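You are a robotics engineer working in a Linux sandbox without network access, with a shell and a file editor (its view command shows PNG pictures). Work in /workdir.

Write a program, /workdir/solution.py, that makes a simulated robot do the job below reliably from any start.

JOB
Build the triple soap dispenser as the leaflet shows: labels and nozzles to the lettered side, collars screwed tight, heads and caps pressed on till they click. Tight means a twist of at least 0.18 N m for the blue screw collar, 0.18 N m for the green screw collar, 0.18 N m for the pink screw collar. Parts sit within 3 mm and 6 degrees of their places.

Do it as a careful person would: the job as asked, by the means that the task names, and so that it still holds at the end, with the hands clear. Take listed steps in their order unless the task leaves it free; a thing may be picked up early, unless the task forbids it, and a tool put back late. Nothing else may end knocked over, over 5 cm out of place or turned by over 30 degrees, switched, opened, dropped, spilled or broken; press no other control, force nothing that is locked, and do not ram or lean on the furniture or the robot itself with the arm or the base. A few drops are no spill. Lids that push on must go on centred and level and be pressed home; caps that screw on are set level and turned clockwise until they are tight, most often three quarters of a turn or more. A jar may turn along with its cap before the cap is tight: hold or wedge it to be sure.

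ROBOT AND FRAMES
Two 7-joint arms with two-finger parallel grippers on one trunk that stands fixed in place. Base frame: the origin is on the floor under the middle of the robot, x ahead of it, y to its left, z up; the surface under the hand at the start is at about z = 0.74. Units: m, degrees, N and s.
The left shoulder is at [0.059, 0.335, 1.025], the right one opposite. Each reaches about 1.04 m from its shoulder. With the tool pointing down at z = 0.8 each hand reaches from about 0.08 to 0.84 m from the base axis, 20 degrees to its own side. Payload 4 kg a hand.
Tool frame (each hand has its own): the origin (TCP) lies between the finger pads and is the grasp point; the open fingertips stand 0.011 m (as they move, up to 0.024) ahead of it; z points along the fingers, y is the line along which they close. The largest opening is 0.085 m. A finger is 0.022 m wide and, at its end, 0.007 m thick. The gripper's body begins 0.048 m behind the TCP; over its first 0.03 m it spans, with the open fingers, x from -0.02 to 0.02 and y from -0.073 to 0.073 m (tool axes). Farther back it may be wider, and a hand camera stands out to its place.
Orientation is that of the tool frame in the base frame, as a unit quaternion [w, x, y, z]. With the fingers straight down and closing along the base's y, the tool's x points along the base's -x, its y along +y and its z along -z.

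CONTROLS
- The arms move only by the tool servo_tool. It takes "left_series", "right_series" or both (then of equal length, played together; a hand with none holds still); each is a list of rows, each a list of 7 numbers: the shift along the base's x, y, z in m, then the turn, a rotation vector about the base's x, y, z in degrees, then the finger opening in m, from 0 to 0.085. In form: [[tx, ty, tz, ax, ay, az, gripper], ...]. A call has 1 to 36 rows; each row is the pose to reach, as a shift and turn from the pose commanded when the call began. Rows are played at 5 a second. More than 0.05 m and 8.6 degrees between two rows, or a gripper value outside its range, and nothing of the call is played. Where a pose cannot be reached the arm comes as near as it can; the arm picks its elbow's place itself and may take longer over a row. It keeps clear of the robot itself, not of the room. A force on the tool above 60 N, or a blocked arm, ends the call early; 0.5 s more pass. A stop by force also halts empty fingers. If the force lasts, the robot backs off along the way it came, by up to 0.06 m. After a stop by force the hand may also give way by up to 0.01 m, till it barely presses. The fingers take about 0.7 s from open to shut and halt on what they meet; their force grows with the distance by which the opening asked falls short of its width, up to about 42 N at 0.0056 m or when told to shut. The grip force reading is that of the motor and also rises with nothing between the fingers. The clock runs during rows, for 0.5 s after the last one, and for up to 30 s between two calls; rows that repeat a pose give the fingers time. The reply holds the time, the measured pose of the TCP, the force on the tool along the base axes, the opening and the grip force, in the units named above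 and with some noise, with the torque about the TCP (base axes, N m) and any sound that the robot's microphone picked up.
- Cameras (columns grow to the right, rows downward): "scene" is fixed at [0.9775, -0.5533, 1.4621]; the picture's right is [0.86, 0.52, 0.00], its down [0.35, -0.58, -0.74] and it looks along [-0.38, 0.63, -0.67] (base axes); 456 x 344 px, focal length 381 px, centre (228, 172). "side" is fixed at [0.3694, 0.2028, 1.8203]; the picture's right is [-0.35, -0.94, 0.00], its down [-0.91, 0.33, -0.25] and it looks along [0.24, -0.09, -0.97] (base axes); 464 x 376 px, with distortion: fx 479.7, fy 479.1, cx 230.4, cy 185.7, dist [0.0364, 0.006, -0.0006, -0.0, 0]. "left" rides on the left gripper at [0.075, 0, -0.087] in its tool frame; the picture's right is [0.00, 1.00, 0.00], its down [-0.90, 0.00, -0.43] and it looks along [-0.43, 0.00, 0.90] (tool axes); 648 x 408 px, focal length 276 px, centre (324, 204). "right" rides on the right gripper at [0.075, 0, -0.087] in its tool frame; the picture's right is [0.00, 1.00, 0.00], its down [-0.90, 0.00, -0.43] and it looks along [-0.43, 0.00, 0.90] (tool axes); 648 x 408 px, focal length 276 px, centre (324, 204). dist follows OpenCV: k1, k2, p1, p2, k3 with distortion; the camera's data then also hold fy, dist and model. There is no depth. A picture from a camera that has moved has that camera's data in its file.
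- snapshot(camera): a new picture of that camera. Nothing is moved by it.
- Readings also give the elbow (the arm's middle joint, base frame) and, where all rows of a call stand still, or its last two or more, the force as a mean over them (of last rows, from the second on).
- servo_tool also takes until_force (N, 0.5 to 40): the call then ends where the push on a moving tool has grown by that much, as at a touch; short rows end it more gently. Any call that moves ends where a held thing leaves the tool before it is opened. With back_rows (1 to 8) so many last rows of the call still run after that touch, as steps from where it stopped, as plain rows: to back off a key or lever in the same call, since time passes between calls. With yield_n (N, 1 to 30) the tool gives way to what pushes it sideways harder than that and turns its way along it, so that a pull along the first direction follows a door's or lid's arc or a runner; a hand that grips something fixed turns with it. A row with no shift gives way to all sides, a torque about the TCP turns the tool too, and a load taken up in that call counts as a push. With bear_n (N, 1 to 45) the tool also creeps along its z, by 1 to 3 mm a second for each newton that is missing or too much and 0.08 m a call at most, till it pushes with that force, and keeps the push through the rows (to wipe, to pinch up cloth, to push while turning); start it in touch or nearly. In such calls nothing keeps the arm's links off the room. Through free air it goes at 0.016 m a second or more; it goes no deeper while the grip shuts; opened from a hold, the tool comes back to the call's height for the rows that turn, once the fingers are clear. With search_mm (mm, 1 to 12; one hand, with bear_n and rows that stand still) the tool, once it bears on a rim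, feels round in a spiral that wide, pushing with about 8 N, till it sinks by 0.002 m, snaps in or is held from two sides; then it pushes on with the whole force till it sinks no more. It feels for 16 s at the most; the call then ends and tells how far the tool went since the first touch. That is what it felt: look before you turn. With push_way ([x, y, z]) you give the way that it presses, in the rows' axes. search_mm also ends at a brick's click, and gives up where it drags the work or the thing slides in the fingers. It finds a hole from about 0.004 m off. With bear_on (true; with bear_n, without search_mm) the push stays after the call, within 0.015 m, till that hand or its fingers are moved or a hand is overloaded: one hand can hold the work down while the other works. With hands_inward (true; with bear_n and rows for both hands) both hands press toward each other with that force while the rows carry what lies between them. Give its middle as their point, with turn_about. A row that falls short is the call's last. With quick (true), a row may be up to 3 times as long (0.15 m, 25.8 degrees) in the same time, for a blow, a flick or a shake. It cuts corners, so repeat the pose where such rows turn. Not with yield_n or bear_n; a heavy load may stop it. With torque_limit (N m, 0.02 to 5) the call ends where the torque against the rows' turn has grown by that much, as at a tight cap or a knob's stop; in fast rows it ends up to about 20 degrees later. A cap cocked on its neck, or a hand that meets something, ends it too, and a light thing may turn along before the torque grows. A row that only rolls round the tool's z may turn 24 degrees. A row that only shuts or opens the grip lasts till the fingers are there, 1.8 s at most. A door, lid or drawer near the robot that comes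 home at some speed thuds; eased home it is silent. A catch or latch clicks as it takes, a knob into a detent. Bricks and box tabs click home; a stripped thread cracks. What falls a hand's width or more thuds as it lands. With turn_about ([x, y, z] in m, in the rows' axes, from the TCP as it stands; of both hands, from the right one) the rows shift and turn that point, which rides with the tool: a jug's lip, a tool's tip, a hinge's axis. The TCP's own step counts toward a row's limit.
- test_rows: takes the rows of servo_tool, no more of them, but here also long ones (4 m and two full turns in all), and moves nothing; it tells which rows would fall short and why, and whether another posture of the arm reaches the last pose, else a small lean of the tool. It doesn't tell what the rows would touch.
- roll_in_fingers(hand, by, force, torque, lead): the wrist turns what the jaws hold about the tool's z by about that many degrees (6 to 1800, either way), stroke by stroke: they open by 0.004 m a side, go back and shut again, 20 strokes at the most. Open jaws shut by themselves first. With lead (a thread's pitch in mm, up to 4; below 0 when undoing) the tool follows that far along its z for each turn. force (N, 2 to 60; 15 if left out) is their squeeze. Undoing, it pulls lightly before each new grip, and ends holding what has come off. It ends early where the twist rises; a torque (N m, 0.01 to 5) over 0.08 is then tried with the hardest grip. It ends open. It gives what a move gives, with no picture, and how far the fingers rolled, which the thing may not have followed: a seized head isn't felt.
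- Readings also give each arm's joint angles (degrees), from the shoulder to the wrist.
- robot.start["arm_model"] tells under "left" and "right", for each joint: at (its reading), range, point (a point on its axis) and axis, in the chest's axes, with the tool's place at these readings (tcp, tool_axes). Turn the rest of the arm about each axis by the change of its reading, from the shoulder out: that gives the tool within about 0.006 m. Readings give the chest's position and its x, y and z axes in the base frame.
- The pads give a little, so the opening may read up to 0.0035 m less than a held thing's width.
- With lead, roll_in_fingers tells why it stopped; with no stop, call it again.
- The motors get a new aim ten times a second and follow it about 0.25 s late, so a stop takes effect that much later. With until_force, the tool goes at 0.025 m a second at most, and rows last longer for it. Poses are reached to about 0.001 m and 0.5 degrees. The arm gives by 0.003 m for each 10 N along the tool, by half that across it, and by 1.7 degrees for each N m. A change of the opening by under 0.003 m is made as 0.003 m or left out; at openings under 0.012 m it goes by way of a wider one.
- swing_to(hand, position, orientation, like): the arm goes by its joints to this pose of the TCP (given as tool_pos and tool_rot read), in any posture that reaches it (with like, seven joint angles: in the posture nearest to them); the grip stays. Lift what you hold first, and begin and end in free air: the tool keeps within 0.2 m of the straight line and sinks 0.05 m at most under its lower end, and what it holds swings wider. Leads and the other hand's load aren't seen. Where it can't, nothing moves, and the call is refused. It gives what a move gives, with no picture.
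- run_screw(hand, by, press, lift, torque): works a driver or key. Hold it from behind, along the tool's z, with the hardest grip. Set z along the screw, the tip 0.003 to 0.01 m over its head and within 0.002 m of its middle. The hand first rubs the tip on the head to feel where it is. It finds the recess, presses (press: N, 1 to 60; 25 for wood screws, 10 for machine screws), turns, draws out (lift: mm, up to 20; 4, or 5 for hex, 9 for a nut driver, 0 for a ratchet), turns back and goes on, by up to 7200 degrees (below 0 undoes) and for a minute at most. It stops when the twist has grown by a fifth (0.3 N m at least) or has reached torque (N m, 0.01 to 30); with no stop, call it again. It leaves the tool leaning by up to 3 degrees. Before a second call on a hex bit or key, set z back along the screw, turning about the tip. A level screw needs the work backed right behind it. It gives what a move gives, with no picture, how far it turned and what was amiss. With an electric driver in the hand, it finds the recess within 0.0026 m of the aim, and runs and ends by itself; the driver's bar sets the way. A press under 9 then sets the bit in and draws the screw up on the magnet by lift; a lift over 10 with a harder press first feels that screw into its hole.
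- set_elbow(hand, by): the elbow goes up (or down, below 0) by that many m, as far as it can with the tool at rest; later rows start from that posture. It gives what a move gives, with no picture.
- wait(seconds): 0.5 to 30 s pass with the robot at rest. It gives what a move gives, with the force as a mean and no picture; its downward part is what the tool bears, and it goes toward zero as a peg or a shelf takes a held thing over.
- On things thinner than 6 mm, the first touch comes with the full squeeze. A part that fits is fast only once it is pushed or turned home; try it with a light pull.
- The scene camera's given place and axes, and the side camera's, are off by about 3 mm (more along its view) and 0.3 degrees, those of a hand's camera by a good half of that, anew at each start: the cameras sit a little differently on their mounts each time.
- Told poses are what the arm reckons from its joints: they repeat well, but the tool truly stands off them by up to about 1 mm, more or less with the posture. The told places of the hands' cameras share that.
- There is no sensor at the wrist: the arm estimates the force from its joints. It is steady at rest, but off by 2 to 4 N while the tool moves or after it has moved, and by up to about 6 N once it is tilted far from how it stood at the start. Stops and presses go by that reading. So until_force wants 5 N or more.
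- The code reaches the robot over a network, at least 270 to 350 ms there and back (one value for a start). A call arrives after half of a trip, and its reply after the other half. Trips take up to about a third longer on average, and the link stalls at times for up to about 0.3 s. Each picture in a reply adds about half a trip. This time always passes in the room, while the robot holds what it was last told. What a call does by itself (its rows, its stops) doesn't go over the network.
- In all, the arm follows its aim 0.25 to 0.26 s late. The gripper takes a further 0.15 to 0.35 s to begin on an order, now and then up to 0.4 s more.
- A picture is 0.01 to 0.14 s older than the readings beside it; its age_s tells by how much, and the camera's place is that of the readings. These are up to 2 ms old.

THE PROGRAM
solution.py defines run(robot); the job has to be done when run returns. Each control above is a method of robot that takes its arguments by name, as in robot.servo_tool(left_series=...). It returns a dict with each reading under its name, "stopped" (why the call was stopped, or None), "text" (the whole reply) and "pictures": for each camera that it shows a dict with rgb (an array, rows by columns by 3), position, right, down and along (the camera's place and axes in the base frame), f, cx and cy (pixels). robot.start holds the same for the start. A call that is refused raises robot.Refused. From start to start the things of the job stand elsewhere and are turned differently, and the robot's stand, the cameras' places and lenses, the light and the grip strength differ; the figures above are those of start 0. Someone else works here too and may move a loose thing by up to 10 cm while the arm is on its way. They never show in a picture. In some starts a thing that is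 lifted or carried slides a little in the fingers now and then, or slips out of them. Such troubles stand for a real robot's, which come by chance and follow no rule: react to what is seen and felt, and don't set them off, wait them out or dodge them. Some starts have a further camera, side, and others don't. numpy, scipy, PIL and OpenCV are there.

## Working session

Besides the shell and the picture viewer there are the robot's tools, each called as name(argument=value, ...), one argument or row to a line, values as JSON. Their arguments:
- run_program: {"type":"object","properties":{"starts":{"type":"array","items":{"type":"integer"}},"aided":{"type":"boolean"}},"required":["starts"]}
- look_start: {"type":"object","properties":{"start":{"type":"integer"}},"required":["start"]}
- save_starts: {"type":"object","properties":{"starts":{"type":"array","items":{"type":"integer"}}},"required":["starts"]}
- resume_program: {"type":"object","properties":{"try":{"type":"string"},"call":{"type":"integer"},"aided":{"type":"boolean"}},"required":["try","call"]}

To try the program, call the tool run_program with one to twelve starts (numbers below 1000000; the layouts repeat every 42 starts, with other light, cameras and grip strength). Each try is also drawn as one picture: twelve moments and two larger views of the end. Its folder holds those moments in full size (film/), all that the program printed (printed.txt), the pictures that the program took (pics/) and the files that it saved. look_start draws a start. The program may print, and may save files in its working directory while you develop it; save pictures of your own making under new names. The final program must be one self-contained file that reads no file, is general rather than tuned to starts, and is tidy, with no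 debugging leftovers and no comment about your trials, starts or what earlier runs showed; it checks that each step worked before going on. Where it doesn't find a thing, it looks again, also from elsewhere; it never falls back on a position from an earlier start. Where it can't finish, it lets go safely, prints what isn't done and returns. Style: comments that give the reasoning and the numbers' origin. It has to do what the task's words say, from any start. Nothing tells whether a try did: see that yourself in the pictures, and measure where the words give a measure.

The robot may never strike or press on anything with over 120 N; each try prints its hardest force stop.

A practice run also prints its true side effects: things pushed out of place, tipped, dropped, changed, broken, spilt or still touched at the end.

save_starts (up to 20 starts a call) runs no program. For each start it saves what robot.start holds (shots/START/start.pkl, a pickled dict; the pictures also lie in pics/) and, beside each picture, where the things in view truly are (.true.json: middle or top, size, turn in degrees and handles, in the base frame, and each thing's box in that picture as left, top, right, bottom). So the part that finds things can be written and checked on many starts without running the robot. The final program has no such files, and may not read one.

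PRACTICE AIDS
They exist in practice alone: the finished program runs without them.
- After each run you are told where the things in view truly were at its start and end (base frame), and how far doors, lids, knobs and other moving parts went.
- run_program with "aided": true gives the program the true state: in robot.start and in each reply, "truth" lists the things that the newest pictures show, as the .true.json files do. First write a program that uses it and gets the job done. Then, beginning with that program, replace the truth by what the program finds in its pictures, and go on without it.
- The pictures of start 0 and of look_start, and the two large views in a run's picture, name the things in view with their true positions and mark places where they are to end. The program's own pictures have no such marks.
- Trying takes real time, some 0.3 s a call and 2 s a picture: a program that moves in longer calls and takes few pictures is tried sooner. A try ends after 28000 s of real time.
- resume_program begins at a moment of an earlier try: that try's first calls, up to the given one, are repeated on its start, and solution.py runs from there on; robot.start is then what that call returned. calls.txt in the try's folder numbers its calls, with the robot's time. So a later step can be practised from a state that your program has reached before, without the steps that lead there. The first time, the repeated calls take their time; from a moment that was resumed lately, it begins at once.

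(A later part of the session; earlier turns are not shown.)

```bash
cd /workdir && ls && wc -l src/*.py && cat tools/build.sh
```

```text
__pycache__
cases.pkl
dev
geo
held.pkl
pics
runs
shots
solution.py
src
src_v1
src_v2
src_v3
src_v4
start0
tools
view
    12 src/a_head.py
    56 src/b_geom.py
   140 src/c_shape.py
   119 src/d_parts.py
   220 src/e_vision.py
   143 src/f_fallen.py
   178 src/f_find.py
   296 src/g_arm.py
   235 src/h_plan.py
   338 src/i_bench.py
   490 src/j_job.py
  2227 total
#!/bin/bash
# usage: build.sh [extra files appended]
cd /workdir
python3 - "$@" <<'PY'
import sys,glob
parts=[open(f).read().strip('\n') for f in sorted(glob.glob('src/*.py'))+sys.argv[1:]]
open('solution.py','w').write('\n\n\n'.join(parts)+'\n')
PY
python3 -m py_compile solution.py
```

```bash
cd /workdir && cat src/a_head.py src/b_geom.py src/c_shape.py src/d_parts.py
```

```text
"""Builds the triple soap dispenser in the leaflet's order."""
import contextlib
import copy
import functools
import itertools
import math

import cv2
import numpy as np
from scipy.ndimage import gaussian_filter1d
from scipy.spatial import KDTree
from scipy.spatial.transform import Rotation
# ------------------------------------------------------------------------------------------------
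# Poses are 4x4 matrices, lengths are metres and angles degrees, as in the robot's controls.
# ------------------------------------------------------------------------------------------------

def frame(at=(0, 0, 0), axes=None):
    pose = np.eye(4)
    pose[:3, 3] = at
    if axes is not None:
        pose[:3, :3] = axes
    return pose


def turn(vector):
    return Rotation.from_rotvec(vector, degrees=True).as_matrix()


def turn_between(start, end):
    """The rotation vector, about the base's axes, that leads from one pose to the other."""
    return Rotation.from_matrix(end[:3, :3] @ start[:3, :3].T).as_rotvec(degrees=True)


def upright(x, y, z, yaw=0.0):
    return frame((x, y, z), turn((0, 0, yaw)))


def inverse(pose):
    return np.linalg.inv(pose)


def carry(pose, points):
    return np.asarray(points) @ pose[:3, :3].T + pose[:3, 3]


def shifted(pose, x=0.0, y=0.0, z=0.0):
    return frame((x, y, z)) @ pose


def yaw_of(pose):
    return math.degrees(math.atan2(pose[1, 0] - pose[0, 1], pose[0, 0] + pose[1, 1]))


def lean_of(pose):
    """How far a part's own z leans from the vertical."""
    return math.degrees(math.acos(np.clip(pose[2, 2], -1, 1)))


def wrap(angle, period=360.0):
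    return (angle + period / 2) % period - period / 2


def length(vector):
    return float(np.linalg.norm(vector))


def heading(angle):
    return np.array([math.cos(math.radians(angle)), math.sin(math.radians(angle)), 0.0])
# ------------------------------------------------------------------------------------------------
# Shapes: every part is a few upright prisms. The same model serves for seeing and for clearance.
# ------------------------------------------------------------------------------------------------

class Prism:
    """A rectangle of half sides a, b at (x, y), widened all round by r, from z0 up to z1; with no
    rectangle it is a cylinder. Sizes are given in mm. `edges` names the edges that show well
    enough to fit on: t(op), b(ottom), s(ides), in capitals if only where they form the outline
    or, of a hole, only from beneath."""

    def __init__(self, r, z0, z1, a=0.0, b=0.0, x=0.0, y=0.0, edges="TBS", n=28):
        self.r, self.z0, self.z1 = r / 1e3, z0 / 1e3, z1 / 1e3
        self.half, self.mid = np.array([a, b]) / 1e3, np.array([x, y]) / 1e3
        self.edges, self.side_count = edges, max(2, n // 4)
        self.ring, self.out = self.ring_of(n)
        round_corner = [self.r * heading(angle)[:2] for angle in range(15, 360, 30)]
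        self.corners = np.array([[*(self.mid + np.sign(p) * self.half + p), z] for p in round_corner for z in (self.z0, self.z1)])

    def ring_of(self, n):
        """About n points round the cross-section, with their outward normals."""
        points, normals = [], []
        if not self.half.any():
            normals = [heading(360 * k / n)[:2] for k in range(n)]
            points = [self.r * normal for normal in normals]
        else:
            for side in range(4):
                normal, along = heading(90 * side)[:2], heading(90 * side + 90)[:2]
                reach, span = self.half[side % 2], self.half[1 - side % 2]
                count = max(1, round(n * span / self.half.sum() / 2))
                for k in range(count):
                    points.append(normal * (reach + self.r) + along * span * ((2 * k + 1) / count - 1) * 0.94)
                    normals.append(normal)
        return np.array(points) + self.mid, np.array(normals)

    def flat_distance(self, xy):
        """Signed distance from the cross-section."""
        d = np.abs(xy - self.mid) - self.half
        return np.linalg.norm(np.maximum(d, 0), axis=-1) + np.minimum(d.max(axis=-1), 0) - self.r

    def distance(self, points):
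        flat = self.flat_distance(points[..., :2])
        up = np.maximum(self.z0 - points[..., 2], points[..., 2] - self.z1)
        return np.hypot(np.maximum(flat, 0), np.maximum(up, 0)) + np.minimum(np.maximum(flat, up), 0)

    def side_lines(self, eye):
        """The two upright lines where the wall turns away from the eye: foot points and normals."""
        to_eye = eye[:2] - self.mid
        lines = []
        for sign in (1, -1):
            corner = np.zeros(2)
            for _ in range(3):
                way = to_eye - corner
                spread = math.acos(min(1.0, self.r / max(length(way), 1e-6)))
                normal = heading(math.degrees(math.atan2(way[1], way[0]) + sign * spread))[:2]
                corner = np.sign(normal) * self.half
            lines.append((self.mid + corner + self.r * normal, normal))
        return lines


class Shape:
    """Solids less holes. `look` tells how its outline stands out: by 'hue', as 'dark', or 'any' way.
    Edges behind the shape `blind` are not used."""

    def __init__(self, solids, holes=(), look="any", blind=None):
        self.solids, self.holes, self.look, self.blind = solids, holes, look, blind
        self.height = max(s.z1 for s in solids)
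        self.radius = max(length(np.abs(s.mid) + s.half) + s.r for s in solids)

    def distance(self, points):
        return np.min([s.distance(points) for s in self.solids], axis=0)

    def surface(self, spacing=0.005):
        """Points all over the tops and walls, to keep the gripper away from."""
        points = []
        for s in self.solids:
            rim = s.ring_of(math.ceil((8 * s.half.sum() + 2 * math.pi * s.r) / spacing) + 4)[0]
            for z in np.linspace(s.z0, s.z1, math.ceil((s.z1 - s.z0) / spacing) + 1):
                points.append(np.column_stack([rim, np.full(len(rim), z)]))
            x, y = (np.arange(-size, size, spacing) + spacing / 2 for size in s.half + s.r)
            top = np.stack(np.meshgrid(x + s.mid[0], y + s.mid[1], s.z1), axis=-1).reshape(-1, 3)
            points.append(top[s.flat_distance(top[:, :2]) < 0])
        points = np.concatenate(points)
        for h in self.holes:
            points = points[h.distance(points) > 0]
        return points

    def blocks(self, points, eye, beyond=0.0):
        """Whether the shape lies between each point and the eye, or up to `beyond` times as far
        behind the point. All in the shape's frame."""
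        way = eye - points
        rise = np.where(np.abs(way[:, 2]) < 1e-9, 1e-9, way[:, 2])
        flat = np.maximum((way[:, :2] ** 2).sum(axis=1), 1e-12)
        skin = 0.0002
        hit = np.zeros(len(points), bool)
        for s in self.solids:
            ends = (np.array([[s.z0 + skin], [s.z1 - skin]]) - points[:, 2]) / rise
            nearest = ((s.mid - points[:, :2]) * way[:, :2]).sum(axis=1) / flat
            reach = (length(s.half) + s.r) / np.sqrt(flat)
            first = np.maximum(np.maximum(ends.min(axis=0), nearest - reach), -beyond)
            last = np.minimum(np.minimum(ends.max(axis=0), nearest + reach), 1.0)
            test = np.flatnonzero((last > first) & ~hit)
            if len(test):
                t = first[test] + np.linspace(0, 1, 11)[:, None] * (last - first)[test]
                along = points[test] + t[..., None] * way[test]
                inside = s.flat_distance(along[..., :2]) < -skin
                for h in self.holes:
                    if h.z0 < s.z1 and h.z1 > s.z0:
                        inside &= h.distance(along) > skin
                hit[test] = inside.any(axis=0)
        return hit

    def edges(self, eye):
        """Edge points as seen from the eye: place, direction across the edge (out of the solid or
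        hole), whether it is a hole's, and whether it is in sight. All in the shape's frame."""
        rows = []
        for s in (*self.solids, *self.holes):
            hole = s in self.holes
            for letter in s.edges:
                if letter in "sS":
                    count = s.side_count
                    heights = s.z0 + (s.z1 - s.z0) * (np.arange(count) + 0.5) / count
                    for foot, normal in s.side_lines(eye):
                        rows.append(np.column_stack([np.tile(foot, (count, 1)), heights, np.tile(
                            [*normal, 0, 0, 0, 1, hole, letter == "S"], (count, 1))]))
                elif not (hole and letter == "B" and eye[2] > s.z0):
                    z, up = (s.z1, 1.0) if letter in "tT" else (s.z0, -1.0)
                    one = np.ones(len(s.ring))
                    rows.append(np.column_stack([s.ring, z * one, s.out, (0 if hole else up) * one, -s.out[:, 1],
                                                 s.out[:, 0], 0 * one, hole * one, (letter.isupper() and not hole) * one]))
        rows = np.concatenate(rows)
        points, outward, tangent = rows[:, :3], rows[:, 3:6], rows[:, 6:9]
        hole, outline_only = rows[:, 9] > 0, rows[:, 10] > 0
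        across = np.cross(tangent, eye - points)
        across /= np.maximum(np.linalg.norm(across, axis=1, keepdims=True), 1e-9)
        across *= np.where((across * outward).sum(axis=1) < 0, -1.0, 1.0)[:, None]
        outline = ~self.blocks(points + 0.0008 * across, eye, beyond=2.0) & ~hole
        seen = ~self.blocks(points, eye) & (outline | ~outline_only)
        if self.blind:
            seen &= ~self.blind.blocks(points, eye)
        return points, across, hole, outline, seen
# ------------------------------------------------------------------------------------------------
# The parts. Sizes were measured by fitting these shapes to close pictures. A part's frame has its
# origin under its axis; labels and nozzles face its -y, and blue is at the stand's -x.
# ------------------------------------------------------------------------------------------------

TABLE = 0.74
COLOURS = ("blue", "green", "pink")
POCKETS = (-68, 0, 68)      # mm along the stand, in the order of COLOURS
POSTS = (-114, 114)
SLOTS = (-50, 0, 50)        # mm along the rack that holds the inserts


class Kind:
    """A shape, how to find it and how to hold it; lengths are given in mm.

    It looks the same again after `period` degrees (0: round). Standing `rest` above the table, it
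    is sought by its cross-section at the `levels`, which repeats after `outline_period` degrees.
    After a fall it is sought at the `leans`, in `steps` of degrees for its axis and about that.

    The pads close on its `width` within a `span` of heights, or on its flat sides at the places
    `flats` along x. Where it stands, the tool's yaw is one of `facets`, at which the pads lie flat on
    it and do not turn it; the fingertips go as `low` as this, and its axis passes `bite` behind them.
    It may be let go on the table at the leans in `rests`."""

    def __init__(self, shape, period=0, rest=0.0, levels=(), outline_period=None, leans=range(0, 181, 30), steps=(30, 30),
                 width=0.0, span=(0, 0), flats=(), facets=range(0, 360, 15), low=0.0, bite=0.0, rests=(0, 30, 90, 180)):
        self.shape, self.period, self.rest, self.levels = shape, period, rest / 1e3, levels
        self.outline_period, self.leans, self.steps = outline_period or period, leans, steps
        self.width, self.span, self.flats, self.facets = width / 1e3, np.divide(span, 1e3), flats, facets
        self.low, self.bite, self.rests = low / 1e3, bite / 1e3, rests
        self.cloud = shape.surface()
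        self.middle, self.girth = self.cloud.mean(axis=0) * (0, 0, 1), max(s.r + s.half.min() for s in shape.solids)
        self.size = np.linalg.norm(self.cloud - self.middle, axis=1).max()


STAND = Kind(Shape(
    [Prism(3, 0, 29.7, 127, 37, edges="tB", n=60)]
    + [Prism(7, 29.7, 93.5, x=x, edges="Ts", n=12) for x in POSTS]
    + [Prism(4, 93.5, 113, x=x, edges="s", n=12) for x in POSTS],
    [Prism(0, 8, 29.71, 24.7, 24.7, x=x, edges="tb", n=24) for x in POCKETS]),
    period=360, levels=(2, 29), outline_period=180)
BOTTLE = Kind(Shape(
    [Prism(4.5, 0, 84, 19.2, 19.2), Prism(14, 84, 112.5, edges="TS")],
    [Prism(10.7, 60, 112.51, edges="t")], "hue",
    blind=Shape([Prism(3.5, 20, 70, 16, y=-24)])),      # at a slant, its label would be taken for its outline
    period=360, levels=(3, 83), outline_period=90, leans=(0, 20, 40, 60, 75, 90, 110, 180), steps=(15, 45),
    width=28, span=(85, 112), facets=range(0, 360, 30), low=88, bite=12, rests=(0, 90))
YOKE = Kind(Shape(
    [Prism(6, 0, 8, 121, 18, edges="TB", n=60)],
    [Prism(15.3, -0.01, 8.01, x=x, edges="t", n=20) for x in POCKETS]
    + [Prism(4.8, -0.01, 8.01, x=x, edges="t", n=12) for x in POSTS], "dark"),
    period=180, rest=14, levels=(7,), leans=(0, 12, 25, 45), steps=(15, 6),
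    width=48, flats=(0, -68, 68), facets=(0, 180), low=-2, bite=6, rests=(0,))
CAP = Kind(Shape(
    [Prism(10.4, 0, 15.5), Prism(8.6, 15.5, 19, edges="T")],
    [Prism(4.3, -0.01, 13, edges="B", n=12)], "dark"),
    levels=(1, 15), width=20.8, span=(0, 15.5), low=4, bite=7)
INSERT = Kind(Shape(
    [Prism(3, 0, 44, edges="SB", n=20), Prism(7, 44, 52, edges=""), Prism(9.8, 52, 78, edges="S", n=20),
     Prism(13.4, 78, 80, edges="tB", n=24), Prism(6.9, 80, 102, edges="ts", n=16), Prism(3.7, 102, 120, edges="ts", n=12)]),
    leans=(0, 20, 40, 55, 70, 82, 95, 110), steps=(8, 0), width=13.6, span=(80, 102), low=83, bite=9, rests=(82, 55))
COLLAR = Kind(Shape(
    [Prism(17.3, 0, 17.5)],
    [Prism(7.5, 15, 17.51, edges="tB", n=20), Prism(14.7, -0.01, 15.01, edges="B", n=20)], "hue"),
    levels=(1, 17), width=34.6, span=(0, 17.5), low=5, bite=6)
HEAD = Kind(Shape(
    [Prism(11.9, 0, 16.6), Prism(10.7, 16.6, 20, edges="T"), Prism(0.5, 13, 17.5, 3.4, 13.5, y=-22, edges="TB", n=24)],
    [Prism(5.3, -0.01, 12, edges="B", n=12)], "hue"),
    period=360, levels=(15,), width=23.8, span=(0, 16.6), facets=np.arange(11.25, 360, 22.5), low=4, bite=7)
RACK = Kind(Shape(
    [Prism(0.5, 82, 90, 84.5, 24.5, edges="tb", n=40), Prism(0.5, 0, 7, 84.5, 34.5, edges="TB", n=40)]
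    + [Prism(0.5, 7, 82, 4, 24.5, x=x, edges="") for x in (-80, 80)], look="hue"), period=180, levels=(5, 89))
LABEL = Kind(Shape([Prism(1, 5, 25, 30, 0.5, y=-40)]))     # on the stand, before each pocket
TRESTLE = Kind(Shape([Prism(0.5, 0, 14, 5, 36, x=x, edges="") for x in (-34, 34)]), period=180)


class Part:
    def __init__(self, name, kind, pose=None, colour=None):
        self.name, self.kind, self.pose, self.colour = name, kind, pose, colour
        self.last_seen = None       # x and y, while it has no pose
        self.front_known = False    # for labelled parts: whether the pose tells which side has the label
        self.racked = kind is INSERT

    def lose(self, where):
        self.pose, self.last_seen, self.front_known = None, where[:2], False

    def at(self, pose):
        return Part(self.name, self.kind, pose, self.colour)

    @property
    def middle(self):
        return carry(self.pose, self.kind.middle)

    @property
    def stands(self):
        return lean_of(self.pose) < 0.1

    @property
    def cloud(self):
        return carry(self.pose, self.kind.cloud)


def fingertips(opening):
    """How far ahead of the TCP the tips stand: the fingers swing forward as they close."""
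    return float(np.interp(opening, (0.02, 0.045, 0.06, 0.072, 0.085), (0.024, 0.022, 0.019, 0.016, 0.011)))


def gripper_boxes(opening):
    """One half (y > 0) of the gripper as boxes, by low and high corner in the tool frame. Sizes are
    from its description and from pictures that one hand took of the other."""
    w, tip = opening * 500, fingertips(opening) * 1e3
    return np.array([
        [(-11, w, tip - 6), (11, w + 7, tip)],                          # fingertip
        [(-11, w, tip - 44), (11, w + 14, tip - 6)],                    # pad
        [(-18, w, -100), (18, w + 32, tip - 43)],                       # linkage
        [(-18, w, -100), (18, (w + 32 + 70) / 2, -35)],
        [(-20, 0, -100), (20, max(70, w + 32), -48)],                   # palm
        [(-56, 0, -125), (100, 45, -78)],                               # camera and its bracket
        [(-56, 0, -380), (80, 55, -125)]]) / 1e3                        # wrist
```

```bash
cd /workdir && cat src/e_vision.py src/f_fallen.py
```

```text
# ------------------------------------------------------------------------------------------------
# Seeing: pictures, and fitting shapes to their edges
# ------------------------------------------------------------------------------------------------

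# Weights on r, g, b that answer to one colour and not to grey, so shadows leave no edge in them.
HUE = {"blue": (-1.0, 0.0, 1.0), "green": (-0.5, 1.0, -0.5), "pink": (1.0, -1.0, 0.0),
       "wood": (1.0, 0.0, -1.0), "white": (-0.7, 0.0, 1.3)}


def ramp(value, low, high):
    return np.clip((value - low) / (high - low), 0, 1)


class View:
    """A picture, scaled so that the table reads (1, 1, 1) whatever the light and the camera."""

    def __init__(self, picture, arm):
        self.lens = np.array([[picture["f"], 0, picture["cx"] - 0.5], [0, picture["f"], picture["cy"] - 0.5], [0, 0, 1]])
        self.arm, self.tool, self.maps = arm, arm.pose, {}
        self.held = [arm.load.at(arm.pose @ arm.grip)] if arm.load else []
        half = gripper_boxes(arm.width)[:5]
        self.boxes = np.concatenate([half, np.sort(half * (1, -1, 1), axis=1)])
        rgb = np.asarray(picture["rgb"], np.float32)
        self.size = rgb.shape[1::-1]
        pixels = rgb[:int(0.6 * len(rgb)):4, ::4].reshape(-1, 3)
        grey = pixels[(np.ptp(pixels, axis=1) < 0.2 * pixels.max(axis=1)) & (pixels.min(axis=1) > 85)]
        self.rgb = rgb / np.float32(np.median(grey, axis=0) if len(grey) > 200 else 150.0)

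    @property
    def pose(self):
        return self.tool @ self.arm.mount

    def from_tool(self, tool):
        """The same camera with the tool elsewhere, to foresee what it would show from there."""
        view, move = copy.copy(self), tool @ inverse(self.tool)
        view.tool, view.held = tool, [part.at(move @ part.pose) for part in self.held]
        return view

    def project(self, points):
        """Pixels and depths."""
        local = carry(inverse(self.pose), points)
        return (local @ self.lens[:2].T) / np.maximum(local[..., 2:], 0.004), local[..., 2]

    def sample(self, image, pixels):
        pixels = np.float32(pixels)
        return cv2.remap(image, pixels[..., 0], pixels[..., 1], cv2.INTER_LINEAR, borderMode=cv2.BORDER_REPLICATE)

    def likeness(self, colour):
        """For each pixel, from 0 to 1, how much it looks like this colour."""
        if colour not in self.maps:
            r, g, b = cv2.split(cv2.GaussianBlur(self.rgb, (0, 0), 0.7))
            total = r + g + b + 0.25            # the constant keeps the grain of black things colourless
            self.maps[colour] = np.float32({
                "blue": lambda: ramp((b - r) / total, 0.07, 0.13) * ramp(b, 0.15, 0.3),
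                "green": lambda: ramp((g - np.maximum(r, b)) / total, 0.035, 0.075),
                "pink": lambda: ramp((r - g) / total, 0.07, 0.13) * ramp((b - g) / total, -0.02, 0.0),
                "wood": lambda: ramp((r - b) / total, 0.06, 0.12) * ramp((g - b) / total, 0.02, 0.05) * (r > g),
                "slate": lambda: np.interp(cv2.blur((b - r) / total, (3, 3)), (-0.004, 0.018, 0.05, 0.08), (0, 1, 1, 0)),
                "black": lambda: ramp(-np.maximum(np.maximum(r, g), b), -0.75, -0.42),
                "white": lambda: ramp(np.minimum(r, b) / self.shade(g), 1.06, 1.2),
                "bare": lambda: ramp(g, 0.55, 0.7) * ramp(-np.ptp([r, g, b], axis=0) / total, -0.05, -0.03),
            }[colour]())
        return self.maps[colour]

    def shade(self, light):
        """How bright the table is round each pixel; white parts are only a fifth brighter."""
        return cv2.medianBlur(np.uint8(128 * np.where(self.likeness("bare") > 0.5, np.minimum(light, 1.9), 1.0)), 71) / 128

    def open_pixels(self, parts):
        """1 where neither the gripper nor one of these parts is in the picture."""
        mask = np.ones(self.size[::-1], np.uint8)
        solids = [carry(self.tool, list(itertools.product(*box.T))) for box in self.boxes]
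        solids += [carry(part.pose, s.corners) for part in parts + self.held for s in part.kind.shape.solids]
        for corners in solids:
            pixels, depth = self.project(corners)
            if depth.min() > 0.005:
                cv2.fillConvexPoly(mask, cv2.convexHull(np.int32(np.round(pixels))), 0)
        return np.float32(cv2.erode(mask, np.ones((3, 3), np.uint8), borderValue=0))

    def shows(self, points, parts, but=None, margin=4):
        """Which points are in the picture and hidden neither by the gripper nor by a part."""
        pixels, depth = self.project(points)
        shown = (depth > 0.02) & ((pixels > margin) & (pixels < np.subtract(self.size, margin + 1))).all(axis=1)
        eye = self.pose[:3, 3]
        if shown.any():
            start = carry(inverse(self.tool), eye)
            way = carry(inverse(self.tool), points) - start
            cuts = (self.boxes[:, :, None] - start) / np.where(np.abs(way) < 1e-9, 1e-9, way)
            enter, leave = cuts.min(axis=1).max(axis=2), cuts.max(axis=1).min(axis=2)
            shown &= ~((enter < leave) & (enter < 1) & (leave > 0)).any(axis=0)
        way = points - eye
        way /= np.linalg.norm(way, axis=1, keepdims=True)
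        for part in parts + self.held:
            shape = part.kind.shape
            middle = carry(part.pose, (0, 0, shape.height / 2)) - eye
            test = shown & (middle @ middle - (way @ middle) ** 2 < shape.radius ** 2 + shape.height ** 2 / 4)
            if test.any() and part is not but:
                back = inverse(part.pose)
                shown[test] = ~shape.blocks(carry(back, points[test]), carry(back, eye))
        return shown

    def detail(self, points, parts, but=None):
        """How well the points show, as the mean of the pixels to a millimetre at each."""
        distance = np.linalg.norm(points - self.pose[:3, 3], axis=1)
        return float((self.shows(points, parts, but, margin=10) * 0.001 * self.lens[0, 0] / distance).mean())


class Edges:
    """A part's edges in one view: their points, how each one's pixel moves across the edge with the
    point (`pull`), how far off the picture's edge lies (`off`, in pixels) and how clear it is.
    They are sought `reach` m to either side, and 2 pixels at least."""

    def __init__(self, part, view, reach, others):
        shape, eye = part.kind.shape, view.pose[:3, 3]
        points, across, hole, outline, seen = shape.edges(carry(inverse(part.pose), eye))
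        points, across = carry(part.pose, points), across @ part.pose[:3, :3].T
        for side in (0.0015, -0.0015):          # an edge next to a cover would be taken for the cover's
            if seen.any():
                seen[seen] = view.shows(points[seen] + side * across[seen], others, but=part)
        self.view, self.points = view, points[seen]
        self.pull, self.off, self.weight, self.reach = np.zeros((0, 3)), np.zeros(0), np.zeros(0), np.zeros(0)
        if not seen.any():
            return
        pixels, depth = view.project(self.points)
        normal = across[seen] @ view.pose[:3, :2]
        scale = np.linalg.norm(normal, axis=1, keepdims=True)
        normal /= scale
        self.pull = across[seen] * view.lens[0, 0] / (depth[:, None] * scale)

        reach = max(2, round(reach * view.lens[0, 0] / np.median(depth)))
        steps = np.arange(-reach - 3, reach + 3.01, 0.5)
        line = pixels[:, None] + steps[:, None] * normal[:, None]
        profile = sum(view.sample(view.rgb, line + k * (normal[:, ::-1] * (1, -1))[:, None]) for k in (-1, 0, 1)) / 3
        slope = gaussian_filter1d(profile, 1.6, axis=1, order=1) * 2
        answer = np.sqrt((slope ** 2).mean(axis=2))
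        if shape.look == "hue":
            answer[outline[seen]] = -(slope @ HUE[part.colour])[outline[seen]]
            answer[hole[seen]] = np.maximum(slope.mean(axis=2), slope @ HUE[part.colour])[hole[seen]]
        elif shape.look == "dark":
            answer[outline[seen]] = slope.mean(axis=2)[outline[seen]]
        peak = (answer >= np.roll(answer, 1, axis=1)) & (answer >= np.roll(answer, -1, axis=1)) & (np.abs(steps) <= reach)
        best = np.where(peak, answer * np.exp(-0.8 * (steps / reach) ** 2), -1).argmax(axis=1).clip(1, len(steps) - 2)
        rows = np.arange(len(best))
        before, top, after = (answer[rows, best + k] for k in (-1, 0, 1))
        self.off = steps[best] + 0.25 * np.clip((before - after) / np.minimum(before - 2 * top + after, -1e-9), -2, 2)
        self.reach = np.full(len(rows), reach)
        self.weight = ramp(top, 0.012, 0.05) * peak[rows, best]        # grain alone gives slopes of about 0.01

    def slopes(self, about):
        """How `off` shrinks with a shift (m) and a turn (degrees) about this point."""
        return np.hstack([self.pull, np.radians(np.cross(self.points - about, self.pull))])


EDGE_NOISE = 0.6    # pixels; about twice the scatter, since neighbouring points err alike


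def solve(edges, slopes, moved, freedom):
    """The step that best explains the edges, ignoring strays, given that the unknowns have already
    `moved` from where they were believed to within `freedom`; the doubt left in each; and the share
    of the edge points that then lie within a pixel of a clear edge."""
    off, weight, reach = (np.concatenate([getattr(e, name) for e in edges]) for name in ("off", "weight", "reach"))
    prior = 1 / np.maximum(freedom, 1e-7) ** 2
    step = np.zeros(len(prior))
    for narrowing in np.geomspace(1, 4, 6):
        weights = weight / (1 + ((off - slopes @ step) * narrowing / reach) ** 2) ** 2 / EDGE_NOISE ** 2
        normal = slopes.T @ (slopes * weights[:, None]) + np.diag(prior)
        step = np.linalg.solve(normal, slopes.T @ (weights * off) - prior * moved)
    support = (np.sqrt(weight) * (np.abs(off - slopes @ step) < 1.0)).sum() / max(len(off), 1)
    return step, np.sqrt(np.diag(np.linalg.inv(normal))), float(support)


def nudge(step, about):
    return frame(about + step[:3], turn(step[3:])) @ frame(-about)


def narrowing_from(reach):
    return [reach / 2 ** k for k in range(5) if reach / 2 ** k > 0.0012] + [0.0, 0.0]


class Fit:
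    """Moves the parts as one body onto their edges in the views. `freedom` gives the doubt in x, y, z
    and in the turns about them, along the axes of `pivot` and about its origin."""

    def __init__(self, parts, views, others, freedom, reach, pivot=None):
        pivot = frame(parts[0].pose[:3, 3]) if pivot is None else pivot
        axes = np.kron(np.eye(2), pivot[:3, :3])
        self.moved = np.zeros(6)
        for within in narrowing_from(reach):
            edges = [Edges(part, view, within, others) for part in parts for view in views]
            slopes = np.concatenate([e.slopes(pivot[:3, 3]) for e in edges]) @ axes
            step, self.doubt, self.support = solve(edges, slopes, self.moved, np.array(freedom, float))
            for part in parts:
                part.pose = nudge(axes @ step, pivot[:3, 3]) @ part.pose
            pivot = shifted(pivot, *(axes @ step)[:3])
            self.moved += step
        self.count = len(slopes)


def on_table(xy, yaw, z=0.0):
    return (xy, xy, z, 0, 0, yaw)


def calibrate(arm, views, parts):
    """Finds how the camera sits on its mount: the same parts must show in the same places in views
    taken with the tool turned different ways. The parts' places are solved along with it."""
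    parts = [part.at(part.pose) for part in parts]
    freedom = np.array([0.002] * 3 + [0.25] * 3 + [0.003, 0.003, 2.0] * len(parts))
    moved = np.zeros(len(freedom))
    for within in narrowing_from(0.006):
        edges, slopes = [], []
        for (k, part), view in itertools.product(enumerate(parts), views):
            edges.append(Edges(part, view, within, parts))
            slopes.append(np.zeros((len(edges[-1].off), len(freedom))))
            slopes[-1][:, :6] = -edges[-1].slopes(view.pose[:3, 3]) @ np.kron(np.eye(2), view.pose[:3, :3])
            slopes[-1][:, 6 + 3 * k:9 + 3 * k] = edges[-1].slopes(part.pose[:3, 3])[:, [0, 1, 5]]
        step = solve(edges, np.concatenate(slopes), moved, freedom)[0]
        moved += step
        arm.mount = arm.mount @ nudge(step[:6], np.zeros(3))
        for part, (x, y, yaw) in zip(parts, step[6:].reshape(-1, 3)):
            part.pose = nudge(np.array([x, y, 0, 0, 0, yaw]), part.pose[:3, 3]) @ part.pose
# ------------------------------------------------------------------------------------------------
# Finding a thing that has fallen, whichever way up it lies
# ------------------------------------------------------------------------------------------------

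def lookalikes(part, known):
    """The known things that show the part's colour too; all of them have black holes or shadows."""
    alike = [other for other in known if part.colour in (other.colour, "black") or (other.kind, part.colour) == (BOTTLE, "white")]
    return alike + [Part("label", LABEL, stand.pose @ frame((x / 1e3, 0, 0))) for stand in known if stand.kind is STAND
                    for colour, x in zip(COLOURS, POCKETS) if colour == part.colour]


def sighting(part, views, known, room, area, refuted=()):
    """The point where the views show a patch of the part's colour that no known thing explains, and
    its contrast, from 0 to 1. It is taken to be low down unless the views agree on a higher place."""
    ground, alike, best = Ground(area, 0.004), lookalikes(part, known), (0.0, None)
    allowed = room.free(ground.xy) > -0.015
    for point in refuted:
        allowed &= np.linalg.norm(ground.xy - point[:2], axis=2) > 0.03
    for z in np.arange(0.01, 0.14, 0.015) if len(views) > 1 else [0.01]:
        filled = ground.footprints(views, lambda view: view.likeness(part.colour), [TABLE + z], alike)[0]
        inner, outer = (cv2.GaussianBlur(filled, (0, 0), spread * part.kind.girth / ground.cell) for spread in (0.6, 2.4))
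        contrast = (inner - outer) * allowed * (1 - 2 * z)
        peak = np.unravel_index(contrast.argmax(), contrast.shape)
        if contrast[peak] > best[0]:
            best = (float(contrast[peak]), np.array([*ground.xy[peak], TABLE + z]))
    return best


class Window:
    """One view round a point, on a small grid square to the line of sight: 1 where it shows the
    part's colour, -1 where it does not, and about 0 where something else covers or explains it."""
    HALF = 48

    def __init__(self, view, part, known, middle, cell):
        self.eye = view.pose[:3, 3]
        self.axes = Rotation.align_vectors([middle - self.eye], [(0, 0, 1)])[0].as_matrix()
        self.scale = length(middle - self.eye) / cell
        rows, columns = np.mgrid[-self.HALF:self.HALF + 1, -self.HALF:self.HALF + 1] * cell
        points = middle + columns[..., None] * self.axes[:, 0] + rows[..., None] * self.axes[:, 1]
        pixels = view.project(points)[0]
        likeness = view.sample(cv2.GaussianBlur(view.likeness(part.colour), (0, 0), 0.4 * view.lens[0, 0] / self.scale), pixels)
        if part.kind is BOTTLE:         # its label is 36 mm wide
            likeness = cv2.morphologyEx(likeness, cv2.MORPH_CLOSE, disc(13))
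        if part.kind is INSERT:         # only the lit half of its width is brighter than the table
            likeness = np.minimum(2.5 * likeness, 1)
        level = self.eye + (points - self.eye) * np.clip((middle[2] - self.eye[2]) / (points[..., 2:] - self.eye[2]), 0.3, 1)
        self.free = (view.sample(view.open_pixels(lookalikes(part, known)), pixels)
                     * np.maximum(view.shows(level.reshape(-1, 3), known).reshape(rows.shape), likeness))
        self.votes = np.float32((2 * likeness - 1) * self.free - 0.1 * (1 - self.free))

    def cells(self, points):
        local = (points - self.eye) @ self.axes
        return np.float32(local[..., :2] * self.scale / local[..., 2:] + self.HALF)

    def outline(self, kind, pose):
        mask = np.zeros(self.votes.shape, np.float32)
        for s in kind.shape.solids:
            cv2.fillConvexPoly(mask, cv2.convexHull(np.int32(16 * self.cells(carry(pose, s.corners)))), 1, shift=4)
        return mask


def rough_poses(part, views, known, point, count=8):
    """The unlike poses near this point whose outlines take in most of the part's colour."""
    kind, ranked, poses = part.kind, [], []
    windows = [Window(view, part, known, point, kind.size / 20) for view in views]
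    shifts = np.stack(np.mgrid[-13:14, -13:14, -8:9], axis=-1).reshape(-1, 3) * kind.size / 16
    cells = [window.cells(point + shifts)[None] for window in windows]
    step, spin = kind.steps
    for lean in kind.leans:
        ways = np.linspace(0, 360, max(1, round(360 * math.sin(math.radians(lean)) / step)), endpoint=False)
        for way, about in itertools.product(ways, np.arange(0, kind.outline_period, spin) if kind.period else [0]):
            pose = frame(point, turn((0, 0, way)) @ turn((0, lean, 0)) @ turn((0, 0, about))) @ frame(-kind.middle)
            votes = sum(cv2.remap(cv2.filter2D(window.votes, -1, window.outline(kind, pose)[20:-20, 20:-20], borderType=cv2.BORDER_CONSTANT),
                                  at, None, cv2.INTER_LINEAR)[0] for window, at in zip(windows, cells))
            votes[carry(pose, kind.cloud)[:, 2].min() + shifts[:, 2] < TABLE - kind.size / 16] = -np.inf
            ranked.append((votes.max(), shifted(pose, *shifts[votes.argmax()])))
    for _, pose in sorted(ranked, key=lambda entry: -entry[0]):
        if len(poses) < count and all(length(turn_between(pose, other)) > 1.2 * step for other in poses):
            poses.append(pose)
    return poses


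def bore_shows(part, views):
    """From -1 to 1: whether the ends that face the cameras are open at the foot and shut at the top,
    as a cap's are. Its bore is half as bright as the face round it, or less."""
    marks, ring = [], np.array([heading(angle) for angle in range(0, 360, 30)])
    for view, (z, sign) in itertools.product(views, ((0, -1), (part.kind.shape.height, 1))):
        way = view.pose[:3, 3] - part.middle
        if sign * way @ part.pose[:3, 2] > 0.4 * length(way):
            bore, face = (np.median(view.sample(view.rgb, view.project(carry(part.pose, r * ring + (0, 0, z)))[0][None]))
                          for r in (0.002, 0.0072))
            marks.append(sign * np.clip(4 * bore / (face + 0.01) - 3, -1, 1))
    return sum(marks) / max(len(marks), 1)


def unsupported(part, known):
    """By how much the part would be sunk into the table, or clear of all that could bear it."""
    gap = part.cloud[:, 2].min() - TABLE
    if gap > 0.002 and known:
        gap = min(gap, KDTree(np.concatenate([other.cloud for other in known])).query(part.cloud)[0].min())
    return max(0.0, abs(gap) - 0.002)


def recognise(part, views, known, point):
    """Looks for the part near this point and sets its pose; tells whether it was found. Outlines
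    hardly tell top from bottom, so the best of them are fitted to the edges both ways up."""
    kind = part.kind
    point = carry(rough_poses(part, views, known, point)[0], kind.middle)
    poses = rough_poses(part, views, known, point)
    poses += [pose @ frame(2 * kind.middle, turn((0, 180, 0))) for pose in poses[:3] if kind is not YOKE]
    windows = [Window(view, part, known, point, kind.size / 20) for view in views]
    fits = []
    for pose in poses:
        trial = part.at(pose)
        for reach in (max(kind.size / 7, 0.003), 0.003):
            fit = Fit([trial], views, known, (reach, reach, reach, *np.divide(kind.steps, 2)[[0, 0, 1]] * (1, 1, bool(kind.period))),
                      reach, pivot=trial.pose @ frame(kind.middle))
        masks = [window.outline(kind, trial.pose) for window in windows]
        fill = (sum((mask * window.votes).sum() for mask, window in zip(masks, windows))
                / max(sum((mask * window.free).sum() for mask, window in zip(masks, windows)), 1))
        bore = bore_shows(trial, views) if kind is CAP else 0.0
        fits.append((fit.support + fill / 4 + bore / 8 - unsupported(trial, known) / 0.02, fit, fill, trial.pose))
    fits.sort(key=lambda entry: -entry[0])
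    score, fit, fill, pose = fits[0]
    log(part.name, [(round(float(a), 2), round(b.support, 2), b.count, round(float(c), 2), round(lean_of(p))) for a, b, c, p in fits[:4]])
    if min(score, fit.support) < 0.45 or fit.support * fit.count < 45 or fill < -0.4:
        return False
    part.pose = settled(part.at(pose), views, known, fit.support)
    return True


def settled(part, views, known, support):
    """A free fit is off by up to 4 degrees and 2 mm. So the part is taken to stand upright, and to
    touch the table, where the edges allow that."""
    if lean_of(part.pose) < 12:
        trial = part.at(upright(*part.middle, yaw_of(part.pose)) @ frame(-part.kind.middle))
        if Fit([trial], views, known, on_table(0.002, 3 if part.kind.period else 0, 0.002), 0.002).support > support - 0.08:
            part = trial
    gap = part.cloud[:, 2].min() - TABLE
    if gap < 0.003:
        part.pose = shifted(part.pose, z=-gap)
        Fit([part], views, known, on_table(0.002, 0), 0.002)
    return part.pose
```

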